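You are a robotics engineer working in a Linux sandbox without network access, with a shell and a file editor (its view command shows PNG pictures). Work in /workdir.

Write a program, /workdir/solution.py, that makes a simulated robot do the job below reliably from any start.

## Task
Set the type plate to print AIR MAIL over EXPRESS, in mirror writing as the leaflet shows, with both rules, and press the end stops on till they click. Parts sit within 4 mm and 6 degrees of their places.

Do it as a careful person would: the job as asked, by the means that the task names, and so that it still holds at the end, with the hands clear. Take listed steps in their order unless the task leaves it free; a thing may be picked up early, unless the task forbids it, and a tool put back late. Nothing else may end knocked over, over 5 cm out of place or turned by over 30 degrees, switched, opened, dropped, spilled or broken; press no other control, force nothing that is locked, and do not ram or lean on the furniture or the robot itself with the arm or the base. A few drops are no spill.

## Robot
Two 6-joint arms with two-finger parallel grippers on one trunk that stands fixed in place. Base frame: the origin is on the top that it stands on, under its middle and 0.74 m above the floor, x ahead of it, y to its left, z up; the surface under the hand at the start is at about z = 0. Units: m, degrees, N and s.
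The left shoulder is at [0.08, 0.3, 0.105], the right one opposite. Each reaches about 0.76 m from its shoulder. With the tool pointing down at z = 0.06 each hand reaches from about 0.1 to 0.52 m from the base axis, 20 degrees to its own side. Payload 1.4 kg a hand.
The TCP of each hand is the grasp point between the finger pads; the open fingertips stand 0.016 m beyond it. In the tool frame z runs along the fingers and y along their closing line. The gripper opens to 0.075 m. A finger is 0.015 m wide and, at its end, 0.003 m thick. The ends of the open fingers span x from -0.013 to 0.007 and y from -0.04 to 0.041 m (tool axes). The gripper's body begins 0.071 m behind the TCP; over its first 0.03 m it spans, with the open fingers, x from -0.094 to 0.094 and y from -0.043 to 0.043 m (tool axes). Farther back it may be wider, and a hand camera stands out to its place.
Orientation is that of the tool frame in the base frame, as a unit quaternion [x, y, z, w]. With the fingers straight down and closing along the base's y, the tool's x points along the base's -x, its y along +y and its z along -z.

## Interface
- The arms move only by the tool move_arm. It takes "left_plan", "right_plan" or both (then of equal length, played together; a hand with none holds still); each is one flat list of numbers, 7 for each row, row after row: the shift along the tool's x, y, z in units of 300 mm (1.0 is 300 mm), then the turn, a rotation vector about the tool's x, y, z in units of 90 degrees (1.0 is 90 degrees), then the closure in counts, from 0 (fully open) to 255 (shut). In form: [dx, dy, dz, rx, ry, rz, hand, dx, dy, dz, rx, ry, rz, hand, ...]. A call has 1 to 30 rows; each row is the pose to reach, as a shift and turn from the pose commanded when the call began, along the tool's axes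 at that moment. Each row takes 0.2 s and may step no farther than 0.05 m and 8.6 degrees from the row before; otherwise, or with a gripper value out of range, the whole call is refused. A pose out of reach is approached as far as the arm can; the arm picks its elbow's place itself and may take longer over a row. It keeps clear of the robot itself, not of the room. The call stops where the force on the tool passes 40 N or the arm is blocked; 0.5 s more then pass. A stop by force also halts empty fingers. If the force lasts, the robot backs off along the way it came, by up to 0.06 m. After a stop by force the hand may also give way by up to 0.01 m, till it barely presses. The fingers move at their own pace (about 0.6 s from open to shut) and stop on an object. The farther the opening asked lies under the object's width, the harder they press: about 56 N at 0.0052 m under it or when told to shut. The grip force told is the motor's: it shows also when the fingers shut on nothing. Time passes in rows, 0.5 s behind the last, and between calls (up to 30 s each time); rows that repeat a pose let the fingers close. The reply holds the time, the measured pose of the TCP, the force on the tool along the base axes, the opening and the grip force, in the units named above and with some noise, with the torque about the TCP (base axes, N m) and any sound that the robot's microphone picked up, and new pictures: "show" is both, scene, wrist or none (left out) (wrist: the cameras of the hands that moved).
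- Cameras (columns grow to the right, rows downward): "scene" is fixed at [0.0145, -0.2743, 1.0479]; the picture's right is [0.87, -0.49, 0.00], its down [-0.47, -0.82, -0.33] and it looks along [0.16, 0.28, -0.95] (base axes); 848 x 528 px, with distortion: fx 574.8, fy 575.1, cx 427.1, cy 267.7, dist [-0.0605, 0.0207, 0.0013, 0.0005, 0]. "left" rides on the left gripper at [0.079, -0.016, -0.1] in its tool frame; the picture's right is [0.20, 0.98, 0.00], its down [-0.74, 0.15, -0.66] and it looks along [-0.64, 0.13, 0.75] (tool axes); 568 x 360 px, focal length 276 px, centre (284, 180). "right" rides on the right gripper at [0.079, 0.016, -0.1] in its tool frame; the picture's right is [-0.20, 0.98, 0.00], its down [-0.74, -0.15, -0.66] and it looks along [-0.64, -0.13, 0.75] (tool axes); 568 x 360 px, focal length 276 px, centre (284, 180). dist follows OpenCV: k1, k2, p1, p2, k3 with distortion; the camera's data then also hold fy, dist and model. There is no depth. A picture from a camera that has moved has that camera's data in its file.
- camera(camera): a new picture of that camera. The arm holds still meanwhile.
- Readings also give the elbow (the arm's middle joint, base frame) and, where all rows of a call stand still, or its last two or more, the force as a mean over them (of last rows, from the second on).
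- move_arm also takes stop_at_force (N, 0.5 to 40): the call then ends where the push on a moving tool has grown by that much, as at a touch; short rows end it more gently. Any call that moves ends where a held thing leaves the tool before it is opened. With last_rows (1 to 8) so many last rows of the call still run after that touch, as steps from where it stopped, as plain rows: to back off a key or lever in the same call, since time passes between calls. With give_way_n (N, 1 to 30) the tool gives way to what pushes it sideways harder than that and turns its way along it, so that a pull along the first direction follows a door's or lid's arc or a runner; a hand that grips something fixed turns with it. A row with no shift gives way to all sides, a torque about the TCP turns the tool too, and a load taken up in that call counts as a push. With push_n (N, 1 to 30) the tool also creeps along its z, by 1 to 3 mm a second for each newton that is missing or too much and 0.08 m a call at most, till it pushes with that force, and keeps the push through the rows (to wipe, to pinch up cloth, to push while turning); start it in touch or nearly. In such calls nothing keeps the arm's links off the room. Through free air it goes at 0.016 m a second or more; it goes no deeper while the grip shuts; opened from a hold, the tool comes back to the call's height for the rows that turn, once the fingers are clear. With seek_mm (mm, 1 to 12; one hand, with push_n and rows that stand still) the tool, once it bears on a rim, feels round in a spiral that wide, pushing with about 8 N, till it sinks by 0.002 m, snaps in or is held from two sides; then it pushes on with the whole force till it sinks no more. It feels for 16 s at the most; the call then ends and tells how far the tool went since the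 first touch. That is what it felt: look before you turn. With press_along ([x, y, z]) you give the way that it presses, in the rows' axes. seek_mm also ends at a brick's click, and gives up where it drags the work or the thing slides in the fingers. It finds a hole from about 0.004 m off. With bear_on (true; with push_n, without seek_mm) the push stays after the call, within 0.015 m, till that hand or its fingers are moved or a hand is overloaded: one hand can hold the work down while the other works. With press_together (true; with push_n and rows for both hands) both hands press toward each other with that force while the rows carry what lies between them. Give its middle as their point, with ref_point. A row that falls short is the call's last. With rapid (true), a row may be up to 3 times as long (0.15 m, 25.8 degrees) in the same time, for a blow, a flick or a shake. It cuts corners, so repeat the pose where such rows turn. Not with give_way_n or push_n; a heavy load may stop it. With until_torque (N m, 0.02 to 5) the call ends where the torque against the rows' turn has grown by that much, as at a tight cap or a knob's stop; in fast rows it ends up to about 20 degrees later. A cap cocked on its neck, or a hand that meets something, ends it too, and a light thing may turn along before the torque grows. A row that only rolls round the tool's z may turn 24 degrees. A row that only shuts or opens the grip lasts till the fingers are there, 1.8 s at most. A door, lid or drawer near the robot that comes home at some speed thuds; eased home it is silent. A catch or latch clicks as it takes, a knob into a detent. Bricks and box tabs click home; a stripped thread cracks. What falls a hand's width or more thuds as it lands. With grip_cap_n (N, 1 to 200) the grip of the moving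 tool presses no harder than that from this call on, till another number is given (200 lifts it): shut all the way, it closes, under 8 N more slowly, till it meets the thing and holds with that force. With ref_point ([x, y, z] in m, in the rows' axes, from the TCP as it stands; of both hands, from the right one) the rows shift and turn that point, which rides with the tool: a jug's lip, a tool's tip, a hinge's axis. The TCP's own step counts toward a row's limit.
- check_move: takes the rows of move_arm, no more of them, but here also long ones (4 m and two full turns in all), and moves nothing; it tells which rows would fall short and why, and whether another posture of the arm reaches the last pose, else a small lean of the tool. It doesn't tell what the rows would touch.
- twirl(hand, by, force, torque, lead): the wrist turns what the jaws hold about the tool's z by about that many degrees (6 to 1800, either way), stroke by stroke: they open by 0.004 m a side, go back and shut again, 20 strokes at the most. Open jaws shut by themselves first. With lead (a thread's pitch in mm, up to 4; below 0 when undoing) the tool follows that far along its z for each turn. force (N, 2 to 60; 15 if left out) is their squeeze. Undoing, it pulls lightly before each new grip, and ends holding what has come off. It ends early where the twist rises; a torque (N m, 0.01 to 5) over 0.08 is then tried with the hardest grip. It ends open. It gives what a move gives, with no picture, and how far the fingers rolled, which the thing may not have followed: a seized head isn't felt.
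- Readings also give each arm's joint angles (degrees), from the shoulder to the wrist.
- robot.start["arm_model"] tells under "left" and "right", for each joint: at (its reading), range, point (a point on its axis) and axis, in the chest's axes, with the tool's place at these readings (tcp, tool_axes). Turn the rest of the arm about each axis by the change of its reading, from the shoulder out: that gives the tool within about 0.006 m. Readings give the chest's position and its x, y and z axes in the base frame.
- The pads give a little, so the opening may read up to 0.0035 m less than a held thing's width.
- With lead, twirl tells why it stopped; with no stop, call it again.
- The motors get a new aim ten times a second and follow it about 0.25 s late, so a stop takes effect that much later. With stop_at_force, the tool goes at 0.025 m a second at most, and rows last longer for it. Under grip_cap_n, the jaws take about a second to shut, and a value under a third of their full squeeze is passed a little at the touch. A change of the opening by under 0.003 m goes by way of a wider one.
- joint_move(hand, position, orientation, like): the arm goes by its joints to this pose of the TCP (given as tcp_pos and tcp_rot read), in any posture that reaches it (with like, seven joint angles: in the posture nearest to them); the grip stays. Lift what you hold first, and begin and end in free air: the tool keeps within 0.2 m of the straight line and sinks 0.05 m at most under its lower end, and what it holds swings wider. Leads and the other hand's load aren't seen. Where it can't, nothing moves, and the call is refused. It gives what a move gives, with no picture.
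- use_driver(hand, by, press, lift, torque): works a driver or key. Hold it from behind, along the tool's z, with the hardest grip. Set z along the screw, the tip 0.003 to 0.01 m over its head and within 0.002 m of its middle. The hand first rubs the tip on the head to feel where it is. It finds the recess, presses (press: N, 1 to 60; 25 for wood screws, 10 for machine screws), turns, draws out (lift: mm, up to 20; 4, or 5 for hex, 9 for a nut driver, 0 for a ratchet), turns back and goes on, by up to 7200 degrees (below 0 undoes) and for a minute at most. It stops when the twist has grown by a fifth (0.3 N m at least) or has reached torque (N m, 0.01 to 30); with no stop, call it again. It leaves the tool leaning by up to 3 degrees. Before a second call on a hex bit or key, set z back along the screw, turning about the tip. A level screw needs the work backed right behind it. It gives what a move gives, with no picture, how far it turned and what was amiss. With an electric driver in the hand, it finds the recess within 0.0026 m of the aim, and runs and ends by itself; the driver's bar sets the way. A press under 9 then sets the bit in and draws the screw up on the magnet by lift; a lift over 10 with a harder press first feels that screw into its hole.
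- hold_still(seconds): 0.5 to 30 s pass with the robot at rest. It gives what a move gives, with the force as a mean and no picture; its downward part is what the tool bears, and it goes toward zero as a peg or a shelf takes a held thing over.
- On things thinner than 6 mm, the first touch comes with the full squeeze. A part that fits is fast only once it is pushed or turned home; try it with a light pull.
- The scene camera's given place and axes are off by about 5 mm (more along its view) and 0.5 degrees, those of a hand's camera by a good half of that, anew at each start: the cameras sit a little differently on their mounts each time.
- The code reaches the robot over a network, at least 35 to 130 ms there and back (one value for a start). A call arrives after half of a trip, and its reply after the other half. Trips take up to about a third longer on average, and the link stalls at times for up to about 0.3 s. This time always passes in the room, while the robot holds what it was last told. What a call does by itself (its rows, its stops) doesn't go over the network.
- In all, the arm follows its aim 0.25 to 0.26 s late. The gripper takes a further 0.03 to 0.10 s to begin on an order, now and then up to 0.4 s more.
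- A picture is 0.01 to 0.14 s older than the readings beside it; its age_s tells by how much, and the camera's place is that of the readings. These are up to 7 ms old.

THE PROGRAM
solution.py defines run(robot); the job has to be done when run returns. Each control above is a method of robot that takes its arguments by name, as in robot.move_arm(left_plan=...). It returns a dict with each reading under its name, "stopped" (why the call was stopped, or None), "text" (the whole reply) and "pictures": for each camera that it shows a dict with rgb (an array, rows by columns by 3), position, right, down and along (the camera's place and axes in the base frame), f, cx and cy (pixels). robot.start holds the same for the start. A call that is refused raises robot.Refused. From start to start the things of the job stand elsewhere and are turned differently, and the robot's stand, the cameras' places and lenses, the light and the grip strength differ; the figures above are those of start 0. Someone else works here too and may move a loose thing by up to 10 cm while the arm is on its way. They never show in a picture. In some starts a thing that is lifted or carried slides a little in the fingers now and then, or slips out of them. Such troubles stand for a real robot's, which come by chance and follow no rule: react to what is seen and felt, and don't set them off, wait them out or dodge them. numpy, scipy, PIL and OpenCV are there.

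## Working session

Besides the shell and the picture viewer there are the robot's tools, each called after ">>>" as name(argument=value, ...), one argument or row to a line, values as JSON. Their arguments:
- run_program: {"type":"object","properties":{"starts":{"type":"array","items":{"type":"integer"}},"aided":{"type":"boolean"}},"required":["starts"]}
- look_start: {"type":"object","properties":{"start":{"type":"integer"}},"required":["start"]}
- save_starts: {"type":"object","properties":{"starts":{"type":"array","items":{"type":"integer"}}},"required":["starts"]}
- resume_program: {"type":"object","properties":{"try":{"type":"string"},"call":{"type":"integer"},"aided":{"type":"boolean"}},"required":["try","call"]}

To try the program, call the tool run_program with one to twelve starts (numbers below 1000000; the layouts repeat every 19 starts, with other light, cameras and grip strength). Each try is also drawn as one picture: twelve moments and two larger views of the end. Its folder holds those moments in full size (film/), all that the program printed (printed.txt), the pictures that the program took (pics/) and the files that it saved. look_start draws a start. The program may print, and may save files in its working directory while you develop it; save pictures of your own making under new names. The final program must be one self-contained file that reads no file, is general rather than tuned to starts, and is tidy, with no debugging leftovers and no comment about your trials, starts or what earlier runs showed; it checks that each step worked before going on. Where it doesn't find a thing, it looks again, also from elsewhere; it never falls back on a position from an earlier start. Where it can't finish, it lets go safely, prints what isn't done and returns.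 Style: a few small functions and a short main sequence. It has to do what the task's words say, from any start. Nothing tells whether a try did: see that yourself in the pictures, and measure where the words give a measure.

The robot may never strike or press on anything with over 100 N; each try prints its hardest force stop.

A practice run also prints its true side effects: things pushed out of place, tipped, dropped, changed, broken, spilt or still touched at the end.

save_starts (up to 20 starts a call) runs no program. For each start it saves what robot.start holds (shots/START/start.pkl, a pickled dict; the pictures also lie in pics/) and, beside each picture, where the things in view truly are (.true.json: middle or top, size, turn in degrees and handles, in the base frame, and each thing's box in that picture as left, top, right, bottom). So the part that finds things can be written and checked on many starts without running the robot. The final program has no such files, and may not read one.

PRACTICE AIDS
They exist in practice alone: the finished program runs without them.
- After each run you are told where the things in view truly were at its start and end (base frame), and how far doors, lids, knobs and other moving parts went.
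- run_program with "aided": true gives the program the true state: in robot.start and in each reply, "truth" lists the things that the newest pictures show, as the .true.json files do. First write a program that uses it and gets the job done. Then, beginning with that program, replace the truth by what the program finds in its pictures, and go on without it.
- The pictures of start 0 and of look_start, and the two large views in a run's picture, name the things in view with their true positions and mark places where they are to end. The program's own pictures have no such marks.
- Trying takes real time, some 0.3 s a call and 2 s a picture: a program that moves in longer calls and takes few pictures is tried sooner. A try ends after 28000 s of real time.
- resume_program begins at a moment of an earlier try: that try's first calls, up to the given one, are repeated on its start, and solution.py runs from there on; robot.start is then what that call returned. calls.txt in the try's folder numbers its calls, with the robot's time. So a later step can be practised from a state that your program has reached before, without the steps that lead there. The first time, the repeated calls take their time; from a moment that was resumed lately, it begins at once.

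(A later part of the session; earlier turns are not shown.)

```bash
cd /workdir && cat src/a_geom.py src/b_kin.py src/c_view.py
```

```text
import copy
import itertools
from dataclasses import dataclass
from functools import lru_cache

import cv2
import numpy as np
from scipy import ndimage
from scipy.spatial.transform import Rotation

MM = 0.001
DEG = np.pi / 180
UP = np.array([0.0, 0.0, 1.0])


# ---------------------------------------------------------------- geometry

def turn(vector):
    """Rotation matrix of a rotation vector."""
    return cv2.Rodrigues(np.asarray(vector, float))[0]


def turn_vector(rotation):
    return Rotation.from_matrix(rotation).as_rotvec()


def pose(rotation=np.eye(3), place=(0, 0, 0)):
    out = np.eye(4)
    out[:3, :3], out[:3, 3] = rotation, place
    return out


def shift(x=0.0, y=0.0, z=0.0):
    return pose(place=(x, y, z))


def flat_pose(x, y, yaw, z=0.0):
    return pose(turn(UP * yaw), (x, y, z))


def raised(frames, height):
    return shift(z=height) @ frames


def levelled(frame, z=0.0):
    return flat_pose(*frame[:2, 3], yaw_of(frame), z)


def inv(frame):
    return pose(frame[:3, :3].T, -frame[:3, :3].T @ frame[:3, 3])


def apply(frame, points):
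    """Points given in a frame, or a list of them given in each of a stack of frames."""
    if frame.ndim > 2:
        return points @ frame[..., :3, :3].swapaxes(-1, -2) + frame[..., None, :3, 3]
    return np.asarray(points) @ frame[:3, :3].T + frame[:3, 3]


def twist(six):
    """Pose of a shift followed by a rotation vector."""
    return pose(turn(six[3:]), six[:3])


def untwist(frame):
    return np.concatenate([frame[:3, 3], turn_vector(frame[:3, :3])])


def yaw_of(frame):
    return np.arctan2(frame[1, 0] - frame[0, 1], frame[0, 0] + frame[1, 1])


def wrap(angle, period=2 * np.pi):
    return (angle + period / 2) % period - period / 2


def unit(vectors):
    return vectors / (np.linalg.norm(vectors, axis=-1, keepdims=True) + 1e-12)


def box_distance(points, frame, hull):
    local = apply(inv(frame), points)
    return np.linalg.norm(np.maximum(np.maximum(local - hull.max(0), hull.min(0) - local), 0), axis=-1)


def blend(a, b, share):
    """Pose that lies the given share of the way from a to b."""
    rotation = a[:3, :3] @ turn(share * turn_vector(a[:3, :3].T @ b[:3, :3]))
    return pose(rotation, a[:3, 3] + share * (b[:3, 3] - a[:3, 3]))
# ---------------------------------------------------------------- arm kinematics

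SIDES = {"left": 1, "right": -1}
TOOL_AXES = np.array([[0.0, 0, 1], [0, 1, 0], [-1, 0, 0]])
UPPER_ARM, FOREARM, WRIST_LINK = 0.264, np.array([0.245, 0, 0.06]), 0.074
TOOL_OFFSET = np.array([0.1663, 0, -0.044])
JOINT_AXES = np.eye(3)[[2, 1, 1, 1, 2, 0]]
JOINT_LOW = np.radians([-145, -85, -72, -86, -85, -115])
JOINT_HIGH = np.radians([145, 115, 82, 86, 85, 115])


def arm_root(side):
    return np.array([0.06, 0.3 * side, 0.105])


def link_frames(side, joints):
    """Frames of the six links, then that of the TCP."""
    offsets = [arm_root(side), (0.02, 0, 0), (0, 0, UPPER_ARM), FOREARM, (WRIST_LINK, 0, 0), (0, 0, 0)]
    frames = [np.eye(4)]
    for offset, axis, angle in zip(offsets, JOINT_AXES, joints):
        frames.append(frames[-1] @ pose(turn(axis * angle), offset))
    return frames[1:] + [frames[-1] @ pose(TOOL_AXES, TOOL_OFFSET)]


def forward(side, joints):
    return link_frames(side, joints)[-1]


def inverse(side, tools):
    """Elbow-up joint angles for one tool pose or a stack of them; the elbow is straight where it is too far."""
    axes = tools[..., :3, :3] @ TOOL_AXES.T
    wrist = tools[..., :3, 3] - axes @ TOOL_OFFSET - arm_root(side)
    swing = np.arctan2(wrist[..., 1], wrist[..., 0])
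    cos, sin = np.cos(swing)[..., None], np.sin(swing)[..., None]
    ahead = cos * axes[..., 0, :] + sin * axes[..., 1, :]
    across = cos * axes[..., 1, :] - sin * axes[..., 0, :]
    pitch = np.arctan2(-axes[..., 2, 0], ahead[..., 0])
    out = np.hypot(wrist[..., 0], wrist[..., 1]) - 0.02 - WRIST_LINK * np.cos(pitch)
    up = wrist[..., 2] + WRIST_LINK * np.sin(pitch)
    forearm = np.linalg.norm(FOREARM)
    bend = np.arccos(np.clip((out ** 2 + up ** 2 - UPPER_ARM ** 2 - forearm ** 2) / (2 * UPPER_ARM * forearm), -1, 1))
    shoulder = np.arctan2(out, up) - np.arctan2(forearm * np.sin(bend), UPPER_ARM + forearm * np.cos(bend))
    elbow = bend - np.arctan2(FOREARM[0], FOREARM[2])
    return np.stack([swing, shoulder, elbow, pitch - shoulder - elbow, np.arcsin(np.clip(across[..., 0], -1, 1)),
                     np.arctan2(-across[..., 2], across[..., 1])], -1)


def joint_room(joints):
    """Angle left to the nearest joint limit; negative beyond it."""
    return np.minimum(joints - JOINT_LOW, JOINT_HIGH - joints).min(-1)


def tool_pose(place, heading, lean=0.0, roll=0.0):
    """Fingers down with the camera looking toward heading, leant forward and then rolled sideways."""
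    return pose(turn(UP * heading) @ turn((0, -lean, 0)) @ turn((roll, 0, 0)) @ np.diag([-1.0, 1, -1]), place)
# ---------------------------------------------------------------- pictures and edge fitting

BRIGHT = np.array([1, 1, 1]) / 3
WARM = np.array([1, -0.5, -0.5])
RED = np.array([1, -1.6, 0.6])
NOT_GREEN = np.array([1, -2.0, 1])
TABLE_COLOUR = np.array([90.0, 117, 97])


def camera_pose(picture):
    axes = np.array([picture["right"], picture["down"], picture["along"]]).T
    return pose(Rotation.from_matrix(axes).as_matrix(), picture["position"])


def white_balance(picture):
    """Gains that give the green table its usual colour."""
    rgb = cv2.blur(picture["rgb"], (9, 9)).reshape(-1, 3).astype(float)
    other = rgb @ NOT_GREEN
    return TABLE_COLOUR / np.median(rgb[other <= np.percentile(other, 10)], 0)


def is_green(colours):
    return colours @ NOT_GREEN < -0.22 * (colours @ BRIGHT)


def sample(image, pixels):
    """Image values at fractional pixels; zero outside the image."""
    grid = np.clip(pixels, -99, 9999).astype(np.float32).reshape(len(pixels), -1, 2)
    return cv2.remap(image, grid, None, cv2.INTER_LINEAR).reshape(pixels.shape[:-1] + image.shape[2:])


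class View:
    """A picture, the pose of its camera and a mask of the pixels that show the scene."""

    def __init__(self, picture, camera, gains=1.0):
        self.rgb = cv2.GaussianBlur((picture["rgb"] * gains).astype(np.float32), (0, 0), 0.6)
        self.camera = camera
        self.focal = np.array([picture["f"], picture.get("fy", picture["f"])])
        self.centre = np.array([picture["cx"], picture["cy"]]) - 0.5
        self.lens = np.array(picture.get("dist", np.zeros(5)), float)
        self.clear = np.ones(self.rgb.shape[:2], np.float32)

    def project(self, points):
        local = apply(inv(self.camera), points)
        depth = np.maximum(local[..., 2], 0.005)
        x, y = local[..., 0] / depth, local[..., 1] / depth
        if self.lens.any():
            k1, k2, p1, p2, k3 = self.lens
            square = np.minimum(x * x + y * y, 2.0)
            gain = 1 + square * (k1 + square * (k2 + square * k3))
            x, y = (x * gain + 2 * p1 * x * y + p2 * (square + 2 * x * x),
                    y * gain + 2 * p2 * x * y + p1 * (square + 2 * y * y))
        return np.stack([x, y], -1) * self.focal + self.centre

    def pixel_size(self, point):
        return np.linalg.norm(point - self.camera[:3, 3]) / self.focal[0]

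    def outline(self, points):
        """Mask of the convex hull of these points."""
        hull = cv2.convexHull(np.round(np.clip(self.project(points), -3000, 3000) * 8).astype(np.int32))
        return cv2.fillConvexPoly(np.zeros(self.clear.shape, np.uint8), hull, 1, shift=3)

    def silhouettes(self):
        """The same view with all but the table in plain grey."""
        other = copy.copy(self)
        other.rgb = cv2.GaussianBlur(np.float32(np.where(is_green(self.rgb)[..., None], TABLE_COLOUR, 100)), (0, 0), 1)
        return other

    def without(self, bodies, margin=2):
        """The same view with these convex bodies masked out."""
        hidden = np.zeros(self.clear.shape, np.uint8)
        for body in bodies:
            hidden |= self.outline(body)
        other = copy.copy(self)
        other.clear = self.clear * (1 - cv2.dilate(hidden, np.ones((2 * margin + 1,) * 2, np.uint8)))
        return other


def edge(start, end, outward, contrast, step=4 * MM):
    """Rows of [middle, half span, outward, contrast]; the colour contrast falls toward outward."""
    start, end = np.asarray(start, float), np.asarray(end, float)
    count = max(1, round(np.linalg.norm(end - start) / step))
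    middles = start + (np.arange(count)[:, None] + 0.5) / count * (end - start)
    rest = np.concatenate([(end - start) / count * 0.4, outward, contrast])
    return np.hstack([middles, np.tile(rest, (count, 1))])


def find_edges(view, frame, edges, reach):
    """For each visible edge piece: its row, the image normal, the pixel found and whether one was found."""
    points = apply(frame, edges[:, :3])
    middle = view.project(points)
    span = view.project(points + edges[:, 3:6] @ frame[:3, :3].T) - middle
    outward = view.project(points + edges[:, 6:9] @ frame[:3, :3].T * MM) - middle
    normal = unit(span[:, ::-1] * [1, -1])
    normal *= np.sign((normal * outward).sum(1))[:, None]
    offsets = np.arange(-reach - 1, reach + 1.01, 0.5)
    grid = (middle[:, None, None] + offsets[:, None, None] * normal[:, None, None]
            + np.linspace(-1, 1, 5)[:, None] * span[:, None, None])
    clear = sample(view.clear, grid).min(2) > 0.99
    colours = sample(view.rgb, grid).mean(2)
    profile = (colours * edges[:, None, 9:12]).sum(2) / (colours.mean((1, 2))[:, None] + 15)
    fall = (profile[:, :-2] - profile[:, 2:]) * (clear[:, :-2] & clear[:, 2:])
    offsets = offsets[1:-1]
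    best = np.argmax((fall * np.exp(-0.5 * (offsets / reach) ** 2))[:, 1:-1], 1) + 1
    before, peak, after = (fall[np.arange(len(edges)), best + k] for k in (-1, 0, 1))
    offset = offsets[best] + 0.25 * np.clip((after - before) / (2 * peak - before - after + 1e-9), -2, 2)
    found = (peak > 0.045) & (peak >= 0.9 * np.maximum(before, after)) & (before != 0) & (after != 0)
    seen = clear[:, np.abs(np.arange(clear.shape[1]) - clear.shape[1] // 2) <= 3].all(1)
    return edges[seen], normal[seen], (middle + offset[:, None] * normal)[seen], found[seen]


@dataclass
class Fit:
    """A fitted pose, the edge pieces that agree with it, their share, and their share along x or y if that is less."""
    frame: np.ndarray
    information: np.ndarray
    hits: int
    share: float
    least_share: float

    def spread(self):
        """Standard deviations of the pose that the picture alone supports."""
        return np.sqrt(np.diag(np.linalg.inv(self.information + np.eye(6))))


def fit_edges(view, model, guess, leeway, reaches=(6, 4, 2.5, 2), start=None):
    """Move a model from its guessed pose till its edges lie on those in the picture.

    The leeway holds it back: six standard deviations in the model's frame, or their covariance.
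    """
    frame = guess if start is None else start
    prior = np.linalg.inv(leeway if np.ndim(leeway) == 2 else np.diag(np.square(leeway)))
    for reach in reaches:
        edges, normal, target, found = find_edges(view, frame, model(apply(inv(frame), view.camera[:3, 3])), reach)
        if found.sum() < 6:
            return Fit(frame, np.zeros((6, 6)), 0, 0.0, 0.0)
        points, normal, target = edges[found, :3], normal[found], target[found]
        for _ in range(3):
            world = apply(frame, points)
            pixels = view.project(world)
            miss = ((pixels - target) * normal).sum(1)
            moved = view.project(world + 1e-5 * frame[:3, :3].T[:, None])
            slope = ((moved - pixels) * normal).sum(2).T / 1e-5
            jacobian = np.hstack([slope, np.cross(points, slope)])
            weight = 1 / (1 + (miss / (0.25 * reach)) ** 2) / max(0.6, 0.25 * reach) ** 2
            information = jacobian.T @ (jacobian * weight[:, None])
            pull = jacobian.T @ (weight * miss) + prior @ untwist(inv(guess) @ frame)
            frame = frame @ twist(-np.linalg.solve(information + prior, pull))
    found[found] = np.abs(miss) < 0.9
    crosswise = np.abs(edges[:, 4]) > np.abs(edges[:, 3])
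    shares = [found[group].mean() for group in (crosswise, ~crosswise) if group.sum() > 7]
    return Fit(frame, information, int(found.sum()), found.mean(), min(shares + [found.mean()]))
```

```bash
cd /workdir && cat src/d_shapes.py src/e_find.py
```

```text
# ---------------------------------------------------------------- shapes of the parts, the plate and the hand

BODY, RELIEF, STROKE, BEVEL = 20 * MM, 23 * MM, 1.75 * MM, 0.3 * MM
BOWL = [(6.5, -10), (6.5, 10), (-3.3, 10), (-6.5, 7), (-6.5, 2), (-3.3, -0.8), (6.5, -0.8)]
GLYPHS = {
    "A": [[(-6.5, -10), (0, 10), (6.5, -10)], [(-4, -3.8), (4, -3.8)]],
    "E": [[(-6.5, 10), (6.5, 10), (6.5, -10), (-6.5, -10)], [(6.5, 0), (-3.5, 0)]],
    "I": [[(0, 10), (0, -10)], [(-3.3, 10), (3.3, 10)], [(-3.3, -10), (3.3, -10)]],
    "L": [[(6.5, 10), (6.5, -10), (-6.5, -10)]],
    "M": [[(-6.5, -10), (-6.5, 10), (0, -3), (6.5, 10), (6.5, -10)]],
    "N": [[(6.5, -10), (6.5, 10), (-6.5, -10), (-6.5, 10)]],
    "P": [BOWL],
    "R": [BOWL, [(0, -0.8), (-6.5, -10)]],
    "S": [[(-6.5, 7), (-3.3, 10), (3.3, 10), (6.5, 7), (6.5, 3), (-6.5, -3), (-6.5, -7), (-3.3, -10), (3.3, -10),
           (6.5, -7)]],
    "T": [[(-6.5, 10), (6.5, 10)], [(0, 10), (0, -10)]],
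    "X": [[(-6.5, -10), (6.5, 10)], [(6.5, -10), (-6.5, 10)]],
}
QUADRANTS = np.array([[1.0, -1, 0], [1, 1, 0], [-1, 1, 0], [-1, -1, 0]])
FACES = np.array([[1.0, 0, 0], [0, 1, 0], [-1, 0, 0], [0, -1, 0]])


def box(half_x, half_y, low, high):
    return np.vstack([QUADRANTS * [half_x, half_y, 0] + UP * z for z in (low, high)])


class Type:
    """A wooden block or rule with raised red strokes; its frame lies in the middle of its foot."""

    def __init__(self, half, lines, turns):
        self.half, self.turns = np.array(half) * MM, turns
        self.strokes = [np.array(pair) * MM for line in lines for pair in zip(line, line[1:])]
        self.corners = box(*self.half, 0, BODY)
        self.hull = box(*self.half, 0, RELIEF if lines else BODY)
        self.ink_edges = self.stroke_edges()

    def ink_distance(self, points):
        distance = np.full(points.shape[:-1], 1.0)
        for a, b in self.strokes:
            along, local = unit(b - a), points[..., :2] - (a + b) / 2
            beyond = np.abs(local @ along) - np.linalg.norm(b - a) / 2 + 0.3 * MM
            distance = np.minimum(distance, np.maximum(beyond, np.abs(local @ [-along[1], along[0]])) - STROKE)
        return distance

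    def stroke_edges(self):
        rows = [np.zeros((0, 12))]
        for a, b in self.strokes:
            a, b = np.append(a, RELIEF - BEVEL), np.append(b, RELIEF - BEVEL)
            for outward in np.cross(UP, unit(b - a)) * [[1], [-1]]:
                side = outward * (STROKE - 0.2 * MM)
                rows.append(edge(a + side, b + side, outward, RED, self.half[0] / 10 + 3 * MM))
        rows = np.vstack(rows)
        return rows[self.ink_distance(rows[:, :3] + 1.6 * MM * rows[:, 6:9]) > 1.2 * MM]

    def behind_ink(self, points, eye):
        """Whether the raised strokes stand between these points on the shoulder and the eye."""
        sight = eye - points
        steps = sight * (RELIEF - BODY) / np.maximum(sight[:, 2:], 0.01)
        return self.ink_distance(points + np.linspace(0, 1, 5)[:, None, None] * steps).min(0) < 0.7 * MM

    def edges(self, eye):
        """Edges that can be seen from this point."""
        foot, sides, shoulder = self.corners[:4] - QUADRANTS * [0.2 * MM, 0, 0], [], []
        facing = ((eye - foot) * FACES).sum(1) > 0
        for i, j in zip(range(4), (1, 2, 3, 0)):
            inset, step = unit(foot[j] - foot[i]) * 1.5 * MM, max(np.linalg.norm(foot[j] - foot[i]) / 24, 3.5 * MM)
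            a, b, top = foot[i] + inset, foot[j] - inset, UP * (BODY - BEVEL)
            if facing[i]:
                sides.append(edge(a, b, FACES[i] - UP, WARM, step))
                sides.append(edge(a + UP * (BODY - 3 * BEVEL), b + UP * (BODY - 3 * BEVEL), FACES[i] - UP, BRIGHT, 2 * step))
            else:
                shoulder.append(edge(a + top, b + top, FACES[i], WARM, step))
            if facing[i] != facing[j]:
                sides.append(edge(foot[j] + UP * 1.5 * MM, foot[j] + UP * 18 * MM, FACES[i] + FACES[j], WARM, 2.5 * MM))
        shoulder, ink = np.vstack(shoulder), self.ink_edges.copy()
        toward = ((eye - ink[:, :3]) * ink[:, 6:9]).sum(1) > 0
        beyond = ink[:, :3] - (eye - ink[:, :3]) * (RELIEF - BODY) / max(eye[2] - RELIEF, 0.01) * ~toward[:, None]
        covered = self.behind_ink(beyond + 1.6 * MM * ink[:, 6:9], eye)
        ink[toward, 2] -= 0.9 * MM
        return np.vstack(sides + [shoulder[~self.behind_ink(shoulder[:, :3], eye)], ink[~covered]])


class EndStop:
    """A black cylinder with a hole underneath."""

    def __init__(self, radius, height):
        self.half, self.height, self.turns = np.array([radius, radius]), height, 12
        angles = np.arange(24) * np.pi / 12
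        self.ring = np.column_stack([np.cos(angles), np.sin(angles), 0 * angles])
        self.hull = self.corners = np.vstack([self.ring * radius, self.ring * radius + UP * height])

    def edges(self, eye):
        radius, rows = self.half[0], []
        for outward in self.ring:
            rim, span = outward * radius, np.cross(UP, outward) * radius / 8
            facing = unit((eye - rim)[:2]) @ outward[:2]
            if facing > 0.15:
                rows.append(edge(rim - span, rim + span, outward - UP, -BRIGHT))
            elif facing < -0.15:
                rows.append(edge(rim - span + UP * self.height, rim + span + UP * self.height, outward, -BRIGHT))
        grazing = np.arccos(radius / max(np.linalg.norm(eye[:2]), 1.01 * radius))
        for sign in (1, -1):
            outward = turn(UP * sign * grazing) @ unit(eye * [1, 1, 0])
            rim = outward * radius
            rows.append(edge(rim + UP * 2 * MM, rim + UP * (self.height - 2 * MM), outward, -BRIGHT))
        return np.vstack(rows)


SHAPES = {letter: Type((10, 14), lines, 2 if letter in "INSX" else 1) for letter, lines in GLYPHS.items()}
SHAPES["blank"] = Type((10, 14), [], 2)
SHAPES["rule"] = Type((80, 5), [[(-76.5, 0), (76.5, 0)]], 2)
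SHAPES["stop"] = EndStop(10.5 * MM, 20 * MM)

# The plate's frame lies on the table under its middle: x along the lines, y toward the upper line.
PLATE_HALF, PLATE_TOP, PLATE_FLOOR = np.array([104, 82.1]) * MM, 16 * MM, 9 * MM
CHANNELS = np.array([[-94.4, 92.3, 26, 14.1], [-84.2, 82.2, -26, 14.1],
                     [-80.15, 80.15, 68, 5.1], [-80.15, 80.15, -68, 5.1]]) * MM
PINS, PIN_HEIGHT = np.array([[-82.2, 26], [-72.0, -26]]) * MM, 12 * MM
PITCH = 20.0 * MM
PLATE_HULL = box(*PLATE_HALF, 0, PLATE_TOP)


def plate_outline(eye):
    """The plate's outline against the table as seen from this point."""
    rows = []
    for a, b, outward in zip(PLATE_HULL, np.roll(PLATE_HULL[:4], -1, 0), FACES):
        lift = UP * (5 * MM if (eye - a) @ outward > 0 else PLATE_TOP)
        rows.append(edge(a + lift, b + lift, outward, NOT_GREEN, 7 * MM)[1:-1])
    return np.vstack(rows)


def plate_edges(eye):
    """The edges of the plate's top and of its channels as seen from this point."""
    rows = []
    for i, outward in enumerate(FACES):
        a, b = PLATE_HULL[4 + i], PLATE_HULL[4 + (i + 1) % 4]
        drop, contrast = (UP * 0.5 * MM, BRIGHT) if (eye - a) @ outward > 0.06 * eye[2] else (0, NOT_GREEN)
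        rows.append(edge(a - drop, b - drop, outward, contrast, (6 + 3 * (i % 2)) * MM)[1:-1])
    return np.vstack(rows + [channel_edges(eye, *channel) for channel in CHANNELS])


def channel_edges(eye, left, right, middle, half):
    """The upper and lower edges of the dark walls that face the eye, and the rims of those that face away."""
    corners, rows = QUADRANTS * [(right - left) / 2, half, 0] + [(left + right) / 2, middle, 0], []
    for i, outward in enumerate(FACES):
        a, b = corners[i], corners[(i + 1) % 4]
        inset, step = unit(b - a) * 1.5 * MM, 10 * MM if i % 2 else min(half / 3, 4 * MM)
        upper, lower, rim = (edge(a + inset + offset, b - inset + offset, way, contrast, step) for offset, way, contrast in (
            (UP * (PLATE_TOP - 0.85 * MM) + outward * 0.25 * MM, UP, -BRIGHT),
            (UP * (PLATE_FLOOR + 0.6 * MM) - outward * 0.25 * MM, -UP, -BRIGHT),
            (UP * PLATE_TOP + outward * MM, -outward, BRIGHT)))
        sight = eye - upper[:, :3]
        slope, broad = (sight @ outward) / sight[:, 2], -(sight @ outward) > 1.3 * (sight ** 2).sum(1)
        rows += [upper[broad], lower[broad & ((i % 2 == 0) | (-slope * 6 * MM < 2 * half - 3 * MM))]]
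        if i % 2 == 0:
            rows.append(rim[slope > 0.15])
    return np.vstack(rows)


# Finger outline in the tool frame: x, distance outward from the pad, z.
FINGER_TIP, FINGER_KNEE, FINGER_ROOT, BACK_TIP, BACK_ROOT = np.array(
    [[6.71, 2.59, 14.92], [6.96, 7.37, -12.27], [7.53, 23.76, -52.78], [-5.66, -0.33, 14.01], [-45.5, 1.48, -30.99]]) * MM
FINGER_HULLS = [np.array(points) * MM for points in (
    [[7, 2.6, 16], [7, -0.4, 16], [-5.5, -0.4, 16], [-5.5, 2.6, 16], [7, 7.4, -12], [7, 1, -12], [-29, 1, -12]],
    [[7, 7.4, -12], [7, 1, -12], [-29, 1, -12], [8, 25, -53], [8, 25, -75], [8, 2, -75], [-70, 2, -60], [-70, 25, -60]])]
PALM = box(0.045, 0.05, -0.1, -0.066) - [0.04, 0, 0]
CAMERA_HULL = box(0.055, 0.03, -0.135, -0.085) + [0.055, 0, 0]
FULL_OPENING, TIP_DEPTH = 75 * MM, 16 * MM


def on_finger(points, sign, opening):
    return points * [1, sign, 1] + [0, sign * opening / 2, 0]


def hand_bodies(opening):
    return [on_finger(hull, sign, opening) for hull in FINGER_HULLS for sign in (1, -1)] + [PALM]


def open_finger_edges(_eye):
    rows = []
    for sign in (1, -1):
        tip, knee, root, back_tip, back_root = on_finger(
            np.array([FINGER_TIP, FINGER_KNEE, FINGER_ROOT, BACK_TIP, BACK_ROOT]), sign, FULL_OPENING)
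        rows += [edge(tip, knee, (0, sign, 0), -BRIGHT)[1:], edge(knee, root, (0, sign, 0), -BRIGHT)[1:-2],
                 edge(back_tip, back_root, (-0.3, -sign, 0.2), -BRIGHT)[1:-4]]
    return np.vstack(rows)


def camera_mount(side):
    """Nominal pose of a hand's camera in the tool frame."""
    axes = [[0.2030 * side, -0.7387, -0.6427], [0.9792, 0.1536 * side, 0.1328 * side], [0, -0.6563, 0.7545]]
    return pose(Rotation.from_matrix(axes).as_matrix(), (0.0786, -0.0164 * side, -0.1001))


def arm_bodies(side, joints):
    """Rough convex hulls round the links of an arm."""
    frames = link_frames(side, joints)
    spine = [arm_root(side) - 0.08 * UP, frames[1][:3, 3], frames[2][:3, 3], apply(frames[2], (0.05, 0, 0.055)),
             frames[3][:3, 3], frames[4][:3, 3], apply(frames[5], (0.07, 0, 0))]
    knob = np.vstack([box(0.028, 0.028, -0.028, 0.028), 0.048 * np.eye(3), -0.048 * np.eye(3)])
    hand = hand_bodies(FULL_OPENING) + [CAMERA_HULL]
    return [np.vstack([knob + a, knob + b]) for a, b in zip(spine, spine[1:])] + [apply(frames[6], h) for h in hand]
# ---------------------------------------------------------------- finding things in a picture

BLOCK_KINDS = list(GLYPHS) + ["blank"]
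YAWS = np.arange(72) * 5 * DEG
PATCH = np.stack(np.meshgrid(*[np.arange(-24, 25) * MM] * 2), -1)
WINDOW = np.linalg.norm(PATCH, axis=-1) < 23 * MM
INK_SHARE = 1.25
HALF_TURN = flat_pose(0, 0, np.pi)
ON_TABLE = np.array([0.01, 0.01, 1e-5, 1e-4, 1e-4, 0.1])


@dataclass(eq=False)
class Part:
    """A loose part; a block's evidence tells how well each letter in each yaw has matched it."""
    kind: str
    frame: np.ndarray
    score: float = 1.0
    evidence: np.ndarray = None
    seen_close: bool = False
    regrips: int = 0

    @property
    def place(self):
        return self.frame[:3, 3]

    @property
    def shape(self):
        return SHAPES[self.kind]

    def alike(self):
        """All the frames in which it looks the same."""
        return np.array([self.frame @ flat_pose(0, 0, 2 * np.pi * k / self.shape.turns) for k in range(self.shape.turns)])

    def matches(self, other):
        same_sort = self.kind == other.kind or (self.kind in BLOCK_KINDS and other.kind in BLOCK_KINDS)
        return same_sort and np.linalg.norm(self.place - other.place) < 24 * MM

    def merge(self, other):
        """Take in a new sighting, unless it is from afar and the part has been seen from near by."""
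        if self.seen_close and not other.seen_close:
            return
        self.seen_close, yaw = other.seen_close, yaw_of(other.frame)
        if self.kind in BLOCK_KINDS:
            at_odds = other.evidence.flat[self.evidence.argmax()] < other.evidence.max() * (1 - 0.1 / other.score)
            self.evidence = other.evidence + (0 if at_odds and other.score > 0.92 else self.evidence)
            kind, turn_index = np.unravel_index(self.evidence.argmax(), self.evidence.shape)
            self.kind, yaw = BLOCK_KINDS[kind], YAWS[turn_index]
        change = 0 if self.kind == "stop" else wrap(yaw - yaw_of(self.frame), 2 * np.pi / self.shape.turns)
        self.frame = flat_pose(*other.place[:2], yaw_of(self.frame) + change, other.place[2])

    def put_at(self, frame):
        if self.kind in BLOCK_KINDS:
            self.evidence = np.roll(self.evidence, round((yaw_of(frame) - yaw_of(self.frame)) / YAWS[1]), 1)
        self.frame = frame


class Plan:
    """A picture redrawn from above, for one height."""

    def __init__(self, view, centre, half, step, height):
        self.step, self.origin = step, np.asarray(centre[:2]) - half
        axis = np.arange(0, 2 * half + step / 2, step)
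        grid = np.stack(np.meshgrid(axis + self.origin[0], axis + self.origin[1], [height]), -1)[:, :, 0]
        pixels = view.project(grid)
        ahead = (grid - view.camera[:3, 3]) @ view.camera[:3, 2] > 0.02
        self.rgb, self.clear = sample(view.rgb, pixels), (sample(view.clear, pixels) > 0.99) & ahead
        self.bright = self.rgb @ BRIGHT
        self.green = self.clear & is_green(self.rgb) & (self.bright > 35)
        self.warm = self.clear & (self.rgb @ WARM > 0.17 * self.bright + 3)

    def mean(self, mask, radius, inner=0.0):
        """Mean of a mask over a disc or ring round each cell."""
        count = int(radius / self.step)
        distance = np.hypot(*np.ogrid[-count:count + 1, -count:count + 1]) * self.step
        kernel = ((distance <= radius) & (distance >= inner)).astype(np.float32)
        return cv2.filter2D(mask.astype(np.float32), -1, kernel / kernel.sum())

    def peaks(self, score, least, apart):
        score = cv2.GaussianBlur(score.astype(np.float32), (0, 0), 1)
        cells = np.argwhere((score > least) & (score == ndimage.maximum_filter(score, int(apart / self.step) | 1)))
        return self.origin + cells[:, ::-1] * self.step


@lru_cache(maxsize=None)
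def letter_faces():
    """One tall image of every letter's face in every turn."""
    turned = [PATCH @ turn(UP * yaw)[:2, :2] for yaw in YAWS]
    return np.float32(np.vstack([np.clip(0.5 - SHAPES[kind].ink_distance(grid) / MM, 0, 1)
                                 for kind in BLOCK_KINDS for grid in turned]))


def ink_templates(eye, blur):
    """The letters with their red walls, seen from a point given from the block's foot."""
    slant = np.clip(-eye[:2] / eye[2] * (RELIEF - BODY) / MM, -8, 8)
    walls = cv2.line(np.zeros((17, 17), np.uint8), (8, 8), np.int32(np.round(8 + slant)).tolist(), 1)
    inks = cv2.GaussianBlur(cv2.dilate(letter_faces(), walls), (0, 0), blur)
    return inks.reshape(len(BLOCK_KINDS), len(YAWS), -1)[:, :, WINDOW.ravel()]


def outline_templates(eye, blur):
    """A block's outline at the height of the ink, seen from a point given from its foot, for each yaw."""
    masks = np.zeros((len(YAWS),) + WINDOW.shape, np.uint8)
    for mask, yaw in zip(masks, YAWS):
        corners = SHAPES["blank"].corners @ turn(UP * yaw).T
        level = corners + (eye - corners) * (RELIEF - corners[:, 2:]) / (eye[2] - corners[:, 2:])
        cv2.fillConvexPoly(mask, cv2.convexHull(np.int32((level[:, :2] * 0.97 / MM + 24) * 8)), 1, shift=3)
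    return ndimage.gaussian_filter(np.float32(masks), (0, blur, blur))[:, WINDOW]


def read_block(view, spot, foot=0.0):
    """The block near this spot: its letter and pose, by correlation with every letter in every turn."""
    centre = np.append(spot, foot)
    eye, blur = view.camera[:3, 3] - centre, float(np.clip(view.pixel_size(centre) / MM, 1, 2.5))
    outlines = outline_templates(eye, blur)
    templates = (INK_SHARE * ink_templates(eye, blur) + outlines).reshape(-1, outlines.shape[1])
    plan = Plan(view, spot, 31 * MM, MM, foot + RELIEF)
    red = np.float32(plan.rgb @ RED / np.sqrt(plan.bright + 20))
    values, weights = (np.lib.stride_tricks.sliding_window_view(image, WINDOW.shape)[..., WINDOW].reshape(225, -1)
                       for image in (red, np.float32(plan.clear)))

    def correlate(shifts):
        weight = weights[shifts] / (weights[shifts].sum(1, keepdims=True) + 1)
        centred = values[shifts] - (weight * values[shifts]).sum(1, keepdims=True)
        spread = weight @ (templates ** 2).T - (weight @ templates.T) ** 2
        return (weight * centred) @ templates.T / np.sqrt((weight * centred ** 2).sum(1)[:, None] * spread.clip(1e-3) + 1e-6)

    cells = np.argwhere(np.ones((15, 15)))
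    coarse = np.flatnonzero((cells % 2 == 1).all(1))
    near = np.flatnonzero(np.abs(cells - cells[coarse[correlate(coarse).max(1).argmax()]]).max(1) <= 2)
    scores = correlate(near).reshape(len(near), len(BLOCK_KINDS), len(YAWS))
    cell, kind, yaw = np.unravel_index(scores.argmax(), scores.shape)
    frame = flat_pose(*(spot + (cells[near[cell], ::-1] - 7) * MM), YAWS[yaw], foot)
    visible = weights[near[cell]].mean()
    trust = (unit(eye)[2] * visible ** 2) ** 2 / blur
    return Part(BLOCK_KINDS[kind], frame, scores.max() - 0.3 * (1 - visible), trust * scores.max(0))


def find_blocks(view, plan):
    score = plan.mean(plan.warm, 13 * MM) - plan.mean(plan.warm, 32 * MM, 24 * MM)
    alone = plan.mean(plan.green, 36 * MM, 26 * MM) > 0.3
    blocks = [read_block(view, spot) for spot in plan.peaks(score * alone, 0.55, 30 * MM)]
    return [block for block in blocks if block.score > 0.75]


def find_stops(view, plan):
    shade = plan.mean(plan.bright * plan.green, 34 * MM, 22 * MM) / (plan.mean(plan.green, 34 * MM, 22 * MM) + 0.01)
    dark = plan.clear & ~plan.green & ~plan.warm & (plan.bright < 0.95 * shade)
    score = plan.mean(dark, 11 * MM) - 2 * plan.mean(dark, 32 * MM, 22 * MM)
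    alone = plan.mean(plan.green, 32 * MM, 22 * MM) > 0.6
    stops = [Part("stop", flat_pose(*spot, 0)) for spot in plan.peaks(score * alone, 0.55, 30 * MM)]
    for stop in stops:
        stop.score = fit_edges(view, SHAPES["stop"].edges, stop.frame, ON_TABLE + [0, 0, 0.01, 0, 0, 0], (4, 3, 2)).share
    return [stop for stop in stops if stop.score > 0.6]


def find_rules(view, centre, half):
    """Rules by their long red stroke; one end may be hidden."""
    plan = Plan(view, centre, half, 1.5 * MM, RELIEF)
    red = np.float32(plan.rgb @ RED / (plan.bright + 20))
    ridge = plan.warm & (red > 0.1) & (red - cv2.GaussianBlur(red, (0, 0), 3) > 0.06)
    lines = cv2.HoughLinesP(np.uint8(ridge), 1, 0.5 * DEG, 30, minLineLength=40, maxLineGap=3)
    rules, offsets = [], np.arange(-170, 171) * MM
    segments = [] if lines is None else plan.origin + lines.reshape(-1, 2, 2) * plan.step
    for a, b in sorted(segments, key=lambda ends: -np.linalg.norm(ends[1] - ends[0])):
        along = unit(b - a)
        across = np.outer([-25 * MM, -2 * MM, 0, 2 * MM, 25 * MM], [-along[1], along[0]])
        strip = ((a + b) / 2 + np.outer(offsets, along))[:, None] + across
        ink, warm, green, clear = (sample(np.float32(mask), (strip - plan.origin) / plan.step) > 0.5
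                                   for mask in (ridge, plan.warm, plan.green, plan.clear))
        labels = ndimage.label(warm[:, 1:4].any(1))[0]
        run = np.flatnonzero((labels == labels[170]) & ink[:, 1:4].any(1))
        if len(run) < 60 or (green | ~clear)[run][:, [0, 4]].mean(0).min() < 0.4 or green[run][:, [0, 4]].mean() < 0.3:
            continue
        shown = [clear[max(run[0] - 7, 0):run[0] + 1, 1:4].all(), clear[run[-1]:run[-1] + 8, 1:4].all()]
        guesses = np.array([offsets[run[0]] + 78 * MM, offsets[run[-1]] - 78 * MM])[shown]
        if len(guesses) and np.ptp(guesses) < 25 * MM:
            rule = Part("rule", flat_pose(*((a + b) / 2 + guesses.mean() * along), np.arctan2(along[1], along[0])))
            if all(box_distance(rule.place, other.frame, other.shape.hull) > 8 * MM for other in rules):
                rules.append(rule)
    return rules


def find_parts(view, centre, half):
    """The loose parts that stand on the table round this point."""
    plan = Plan(view, centre, half, 2 * MM, 0.6 * BODY)
    rules = find_rules(view, centre, half)
    blocks = [block for block in find_blocks(view, plan)
              if all((np.abs(apply(inv(rule.frame), block.place)[:2]) > [0.09, 0.014]).any() for rule in rules)]
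    return rules + blocks + find_stops(view, plan)


def nearest_half_turn(frame, like):
    return frame @ HALF_TURN if abs(wrap(yaw_of(frame) - yaw_of(like))) > np.pi / 2 else frame


def find_plate(view, centre, half, yaws=YAWS[:36]):
    """A rough pose of the plate, but for half a turn, and how well it stands out: 2 at the best."""
    plan = Plan(view, centre, half, 5 * MM, PLATE_TOP / 2)
    evidence = np.float32(plan.clear & ~plan.green & (plan.bright < 190)) - plan.green
    grid = np.stack(np.meshgrid(*[np.arange(-32, 33) * plan.step] * 2), -1)
    best = (-np.inf, None)
    for yaw in yaws:
        outside = (np.abs(grid @ turn(UP * yaw)[:2, :2]) - PLATE_HALF).max(-1)
        inner, rim = outside < 0, (outside > 4 * MM) & (outside < 24 * MM)
        score = cv2.filter2D(evidence, -1, np.float32(inner / inner.sum() - rim / rim.sum()), borderType=cv2.BORDER_CONSTANT)
        row, column = np.unravel_index(score.argmax(), score.shape)
        if score.max() > best[0]:
            best = (score.max(), flat_pose(*(plan.origin + np.array([column, row]) * plan.step), yaw))
    return best[1], best[0]
```

```bash
cd /workdir && cat src/g_arm.py src/h_bench.py
```

```text
# ---------------------------------------------------------------- one arm

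LINK_LOADS = [(1, 1.0, (0, 0, 0.13)), (2, 0.8, (0.12, 0, 0.05)), (3, 0.4, (0.05, 0, 0.02)), (4, 0.35, (0.02, 0, 0)),
              (5, 0.6, (0.08, 0, -0.01))]
PLAY = np.array([0.18, 0.1, 0.1, 0.25, 0.2, 0.2]) * DEG
FRICTION, STICKING = np.array([0.15, 0.35, 0.25, 0.15, 0.2, 0.2]) * DEG, 0.3 * DEG


def gravity_torques(side, joints):
    frames, torques = link_frames(side, joints), np.zeros(6)
    axes = np.array([frame[:3, :3] @ axis for frame, axis in zip(frames, JOINT_AXES)])
    origins = np.array([frame[:3, 3] for frame in frames[:6]])
    for link, mass, centre in LINK_LOADS:
        lever = apply(frames[link], centre) - origins
        torques += 9.8 * mass * (lever[:, 0] * axes[:, 1] - lever[:, 1] * axes[:, 0]) * (np.arange(6) <= link)
    return torques


class Calibration:
    """Kalman estimate of what lies between an arm's readings and its true pose: stand, joint zeros, sag and play."""

    def __init__(self, side):
        self.side = side
        self.state = np.concatenate([np.zeros(12), np.array([0, 0.05, 0.1, 0.3, 0.2, 0]) * DEG, np.zeros(6)])
        spread = np.concatenate([np.array([9, 9, 5]) * MM, np.array([0.4, 0.4, 0.8, 1.2, 1.5, 1.5, 3, 1.5, 2.5]) * DEG,
                                 np.array([0, 0.12, 0.15, 0.4, 0.4, 0]) * DEG, PLAY])
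        self.covariance = self.prior = np.diag(spread ** 2)

    def bend(self, joints, state):
        return state[6:12] + state[12:18] * gravity_torques(self.side, joints) + state[18:]

    def tool(self, joints, state=None):
        """The true pose of the tool at these readings."""
        state = self.state if state is None else state
        return twist(state[:6]) @ forward(self.side, joints + self.bend(joints, state))

    def joints(self, tools):
        """The readings at which the tool truly has this pose, or these poses."""
        joints = inverse(self.side, inv(twist(self.state[:6])) @ tools)
        typical = np.median(joints.reshape(-1, 6), 0)
        return joints - self.bend(typical - self.state[6:12], self.state)

    def moved(self, change):
        """The play is taken up anew as the joints move."""
        keep = np.concatenate([np.ones(18), np.full(6, np.exp(-0.1 - np.abs(change).max() / (12 * DEG)))])
        self.state, self.covariance = self.state * keep, self.covariance * np.outer(keep, keep)
        self.covariance[18:, 18:] += np.diag(PLAY ** 2 * (1 - keep[18:] ** 2))

    def slopes(self, joints, frame):
        """How a thing seen at this pose would seem to move with each number of the state."""
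        held = inv(self.tool(joints)) @ frame
        steps = np.eye(len(self.state)) * 1e-5
        return np.array([untwist(inv(frame) @ self.tool(joints, self.state + step) @ held) for step in steps]).T / 1e-5

    def spread(self, joints, frame):
        slopes = self.slopes(joints, frame)
        return np.sqrt(np.diag(slopes @ self.covariance @ slopes.T))

    def learn(self, joints, fit, known, spread):
        """Learn from the fit of a thing whose pose is known within the spread, unless the two are at odds."""
        slopes, miss = self.slopes(joints, fit.frame), untwist(inv(fit.frame) @ known)
        noise = np.linalg.inv(fit.information + np.eye(6)) + np.diag(np.square(spread))
        total = np.linalg.inv(slopes @ self.covariance @ slopes.T + noise)
        if miss @ total @ miss > 30:
            return False
        gain = self.covariance @ slopes.T @ total
        self.state = self.state + gain @ miss
        self.covariance = self.covariance - gain @ slopes @ self.covariance
        return True


class Arm:
    """Moves one arm between true poses and keeps its latest readings and picture."""

    def __init__(self, robot, name):
        self.robot, self.name, self.side = robot, name, SIDES[name]
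        self.calibration = Calibration(self.side)
        self.gains = white_balance(robot.start["pictures"][name])
        self.mount = camera_mount(self.side)
        self.joints, self.closure, self.adrift = None, 0, True
        self.sag, self.friction = np.zeros(6), FRICTION
        self.note(robot.start)
        self.command = forward(self.side, self.joints)
        self.measure_mount()

    def note(self, reply):
        self.reply, self.picture = reply, reply["pictures"].get(self.name)
        if self.picture:
            read = camera_pose(self.picture) @ inv(camera_mount(self.side))
        else:
            read = pose(Rotation.from_quat(self.read("tcp_rot")).as_matrix(), self.read("tcp_pos"))
        joints = inverse(self.side, read)
        if self.joints is not None:
            self.calibration.moved(joints - self.joints)
        self.joints = joints

    def read(self, quantity):
        return self.reply[f"{self.name}_{quantity}"]

    @property
    def tool(self):
        return self.calibration.tool(self.joints)

    def view(self):
        if not self.picture:
            self.picture = self.robot.camera(camera=self.name)["pictures"][self.name]
        tool = self.tool
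        hand = [apply(tool, body) for body in hand_bodies(self.read("opening"))]
        return View(self.picture, tool @ self.mount, self.gains).without(hand, 3)

    def measure_mount(self):
        """Find the camera's place on the hand from the open fingers in its picture."""
        nominal = camera_mount(self.side)
        fit = fit_edges(View(self.picture, nominal, self.gains), open_finger_edges, np.eye(4),
                        [0.003] * 3 + [0.004] * 3, (14, 10, 6, 4, 2.5))
        if fit.share > 0.6:
            self.mount = inv(fit.frame) @ nominal

    def anchor(self):
        """Make the commanded pose known by an absolute move; only in free air."""
        target = forward(self.side, np.clip(self.joints, JOINT_LOW, JOINT_HIGH))
        self.note(self.robot.joint_move(hand=self.name, position=target[:3, 3].tolist(), like=list(self.read("joint angles")),
                                        orientation=Rotation.from_matrix(target[:3, :3]).as_quat().tolist()))
        self.command, self.adrift = target, False

    def command_for(self, target, start):
        """The pose to command for a true pose, allowing for sag and for the friction on the way from these joint angles."""
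        joints = self.calibration.joints(target)
        lag = self.sag + self.friction * np.tanh((joints - start) / STICKING)
        return forward(self.side, np.clip(joints + lag, JOINT_LOW, JOINT_HIGH))

    def send(self, commands, step=30 * MM, rest=0, look=False, **options):
        """Go through these commanded poses in short rows; False if the arm was stopped."""
        poses = [self.command]
        for command in commands:
            start, way = poses[-1], untwist(inv(poses[-1]) @ command)
            count = int(max(np.linalg.norm(way[:3]) / step, np.linalg.norm(way[3:]) / (7.5 * DEG))) + 1
            poses += [blend(start, command, (k + 1) / count) for k in range(count)]
        poses = poses[1:] + poses[-1:] * rest
        while poses:
            batch, poses = poses[:30], poses[30:]
            rows = [np.append(untwist(inv(self.command) @ row) / np.repeat([0.3, np.pi / 2], 3), self.closure) for row in batch]
            show = "wrist" if look and not poses else "none"
            self.note(self.robot.move_arm(**{f"{self.name}_plan": np.ravel(rows).tolist()}, show=show, **options))
            self.command = batch[-1]
            halted = bool(self.reply["stopped"]) or "out of reach" in self.reply["text"]
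            if halted or "push_n" in options:
                trace("stopped", self, self.reply["stopped"], self.read("wrist_force"))
                self.command, self.adrift = forward(self.side, self.joints), True
            if halted:
                return False
        return True

    def move(self, *targets, **options):
        """Go through these true poses, and learn from how far the joints then trail; False if the arm was stopped."""
        starts = [self.joints] + [self.calibration.joints(target) for target in targets[:-1]]
        if not self.send([self.command_for(*pair) for pair in zip(targets, starts)], **options):
            return False
        way = np.tanh((self.joints - starts[-1]) / STICKING)
        surprise = np.clip(inverse(self.side, self.command) - self.joints - self.sag - self.friction * way, -0.6 * DEG, 0.6 * DEG)
        self.sag, self.friction = self.sag + 0.35 * surprise, np.maximum(self.friction + 0.05 * surprise * way, 0)
        return True

    def rise(self, height, **options):
        return self.send([raised(self.command, height)], **options)

    def open_to(self, opening):
        """Set the opening for the moves that follow."""
        self.closure = int(round(255 * np.clip(1 - opening / FULL_OPENING, 0, 1)))

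    def grip(self, opening, **options):
        self.open_to(opening)
        return self.send([], rest=3, **options)
# ---------------------------------------------------------------- the map of the table

AREA_CENTRE, AREA_HALF, CELL = np.array([0.3, 0.0]), 0.8, 5 * MM
IN_SIGHT = np.array([0.005] * 3 + [0.04] * 3)
ROUGHLY = 3 * IN_SIGHT
AREA_SHAPE = (round(2 * AREA_HALF / CELL) + 1,) * 2


def map_value(grid, points):
    cells = np.clip(np.round((points[..., :2] - AREA_CENTRE + AREA_HALF) / CELL).astype(int), 0, AREA_SHAPE[0] - 1)
    return grid[cells[..., 1], cells[..., 0]]


def is_bare(view, part):
    """Whether the picture shows the table where this part should be."""
    pixels = view.project(apply(part.frame, part.shape.corners * [0.6, 0.6, 0.4] + UP * 6 * MM))
    pixels = np.linspace(pixels, pixels[::-1], 7)
    clear = sample(view.clear, pixels) > 0.99
    return clear.mean() > 0.5 and is_green(sample(view.rgb, pixels))[clear].mean() > 0.8


class Bench:
    """What is known of the table: the plate, the parts set in it, the loose parts, free ground and tall things."""

    def __init__(self):
        self.plate, self.way_round, self.placed, self.parts = None, 0, [], []
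        self.known, self.green, self.white = np.zeros((3,) + AREA_SHAPE, bool)
        self.free_room = self.tall_room = None
        self.failures = []

    def note_plate(self, view):
        """Find the plate in the fixed camera's view; once the hands have seen it, only a clear shift near by counts."""
        centre, half = (self.plate[:3, 3], 0.26) if self.way_round else (AREA_CENTRE, 0.55)
        rough, score = find_plate(view, centre, half)
        if score < 1.5:
            return False
        frame = self.fit_outline(view, nearest_half_turn(rough, self.plate) if self.way_round else rough, ON_TABLE, (8, 5, 3))
        if self.way_round and (np.abs(untwist(inv(self.plate) @ frame)) < [10 * MM] * 3 + [3 * DEG] * 3).all():
            return False
        self.plate = frame
        return True

    def fit_outline(self, view, rough, leeway, reaches):
        return fit_edges(view.silhouettes().without(self.placed_hulls(rough)), plate_outline, rough, leeway, reaches).frame

    def seek_plate(self, view):
        """The best fit of the plate near its place on the map and, while it is empty, also the other way round."""
        rough = find_plate(view, self.plate[:3, 3], 0.25, yaw_of(self.plate) + YAWS[:5] - YAWS[2])[0]
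        outline = self.fit_outline(view, rough, ROUGHLY, (48, 32, 24, 16, 16, 10, 6, 3))
        steps = np.arange(-20, 21, 5) if self.placed else (0, -4, 4)
        shifts = [shift(x * MM, y * MM) for x, y in itertools.product(steps, steps)]
        return [max((self.fit_plate(view, guess @ offset, ROUGHLY) for offset in shifts), key=lambda fit: fit.hits)
                for guess in [outline] + [outline @ HALF_TURN] * (not self.placed)]

    def fit_plate(self, view, guess, leeway):
        """Fit the plate by those of its edges that its parts leave in sight, and by the nearer letters."""
        eye = apply(inv(guess), view.camera[:3, 3])
        rows = plate_edges(eye)
        rows = [rows[sample(view.without(self.placed_hulls(guess), 3).clear, view.project(apply(guess, rows[:, :3]))) > 0.99]]
        for part in self.placed:
            if part.kind in GLYPHS and unit(eye - part.place - UP * RELIEF)[2] > 0.5:
                ink = part.shape.edges(eye - part.place)
                rows.append(ink[(ink[:, 9:] == RED).all(1)][::3] + np.r_[part.place, np.zeros(9)])
        return fit_edges(view, lambda _: np.vstack(rows), guess, leeway, (7, 5, 3, 2))

    def note_ground(self, view):
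        """Map the bare table, and the white boards and walls that stand round it."""
        plan = Plan(view, AREA_CENTRE, AREA_HALF, CELL, 0.0)
        self.known |= plan.clear
        self.green[plan.clear] = plan.green[plan.clear]
        self.white[plan.clear] = (~plan.green & ~plan.warm & (plan.bright > 150))[plan.clear]
        white = self.white.copy()
        if self.plate is not None:
            cells = np.argwhere(white)
            points = np.column_stack([plan.origin + cells[:, ::-1] * CELL, np.zeros(len(cells))])
            white[tuple(cells[box_distance(points, self.plate, PLATE_HULL) < 25 * MM].T)] = False
        white = white[tuple(ndimage.distance_transform_edt(~self.known, return_distances=False, return_indices=True))]
        white = cv2.morphologyEx(np.uint8(white), cv2.MORPH_CLOSE, np.ones((9, 9)))
        tall = cv2.morphologyEx(white, cv2.MORPH_OPEN, np.ones((9, 9))) > 0
        self.tall_room = (ndimage.distance_transform_edt(~tall) - ndimage.distance_transform_edt(tall)) * CELL
        self.free_room = ndimage.distance_transform_edt(ndimage.median_filter(self.green, 3)) * CELL

    def note_parts(self, view, centre, half):
        """Bring the loose parts round this point up to date; returns those that were seen."""
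        if self.plate is not None:
            view = view.without([apply(self.plate, PLATE_HULL)] + self.placed_hulls(self.plate), 0)
        seen = []
        for found in find_parts(view, centre, half):
            found.seen_close = view.pixel_size(found.place) < MM and unit(view.camera[:3, 3] - found.place)[2] > 0.6
            part = next((part for part in self.parts if part.matches(found)), found)
            if part is found:
                self.parts.append(found)
            else:
                part.merge(found)
            seen.append(part)
        self.parts = [part for part in self.parts if (part in seen or not is_bare(view, part)) and not self.overlaps(part)]
        return [part for part in seen if part in self.parts]

    def overlaps(self, part):
        """Whether the plate or a rule lies where this part seemed to be."""
        boxes = [(rule.frame, rule.shape.hull) for rule in self.parts if rule.kind == "rule" and part.kind != "rule"]
        boxes += [(self.plate, PLATE_HULL)] * (self.plate is not None)
        return any(box_distance(part.place, frame, hull) < 8 * MM for frame, hull in boxes)

    def forget(self, part):
        self.parts = [other for other in self.parts if other is not part]

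    def placed_hulls(self, plate):
        return [apply(plate @ part.frame, part.shape.hull) for part in self.placed]

    def room(self, points, but=None):
        """Distance from these points to all that lies on the table."""
        boxes = [(part.frame, part.shape.hull) for part in self.parts if part is not but] + [(self.plate, PLATE_HULL)]
        boxes += [(self.plate @ part.frame, part.shape.hull) for part in self.placed]
        return np.min([box_distance(points, frame, hull) for frame, hull in boxes], 0)

    def free_frames(self, kind):
        """Poses on the bare table, twelve yaws for each spot, and the room that a part would have in them."""
        spots = np.mgrid[0.12:0.66:0.045, -0.54:0.55:0.045].reshape(2, -1).T
        spots = spots[map_value(self.free_room, spots) > 30 * MM]
        frames = np.array([[flat_pose(*spot, yaw) for yaw in YAWS[::6]] for spot in spots]).reshape(-1, 12, 4, 4)
        foot = box(*SHAPES[kind].half, 0, 0)[:4]
        points = apply(frames, np.linspace(foot, np.roll(foot, 1, 0), 5).reshape(-1, 3))
        room = np.minimum(map_value(self.free_room, points), self.room(points)).min(-1)
        keep = room.max(1) > 18 * MM
        return frames[keep], room[keep]
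```

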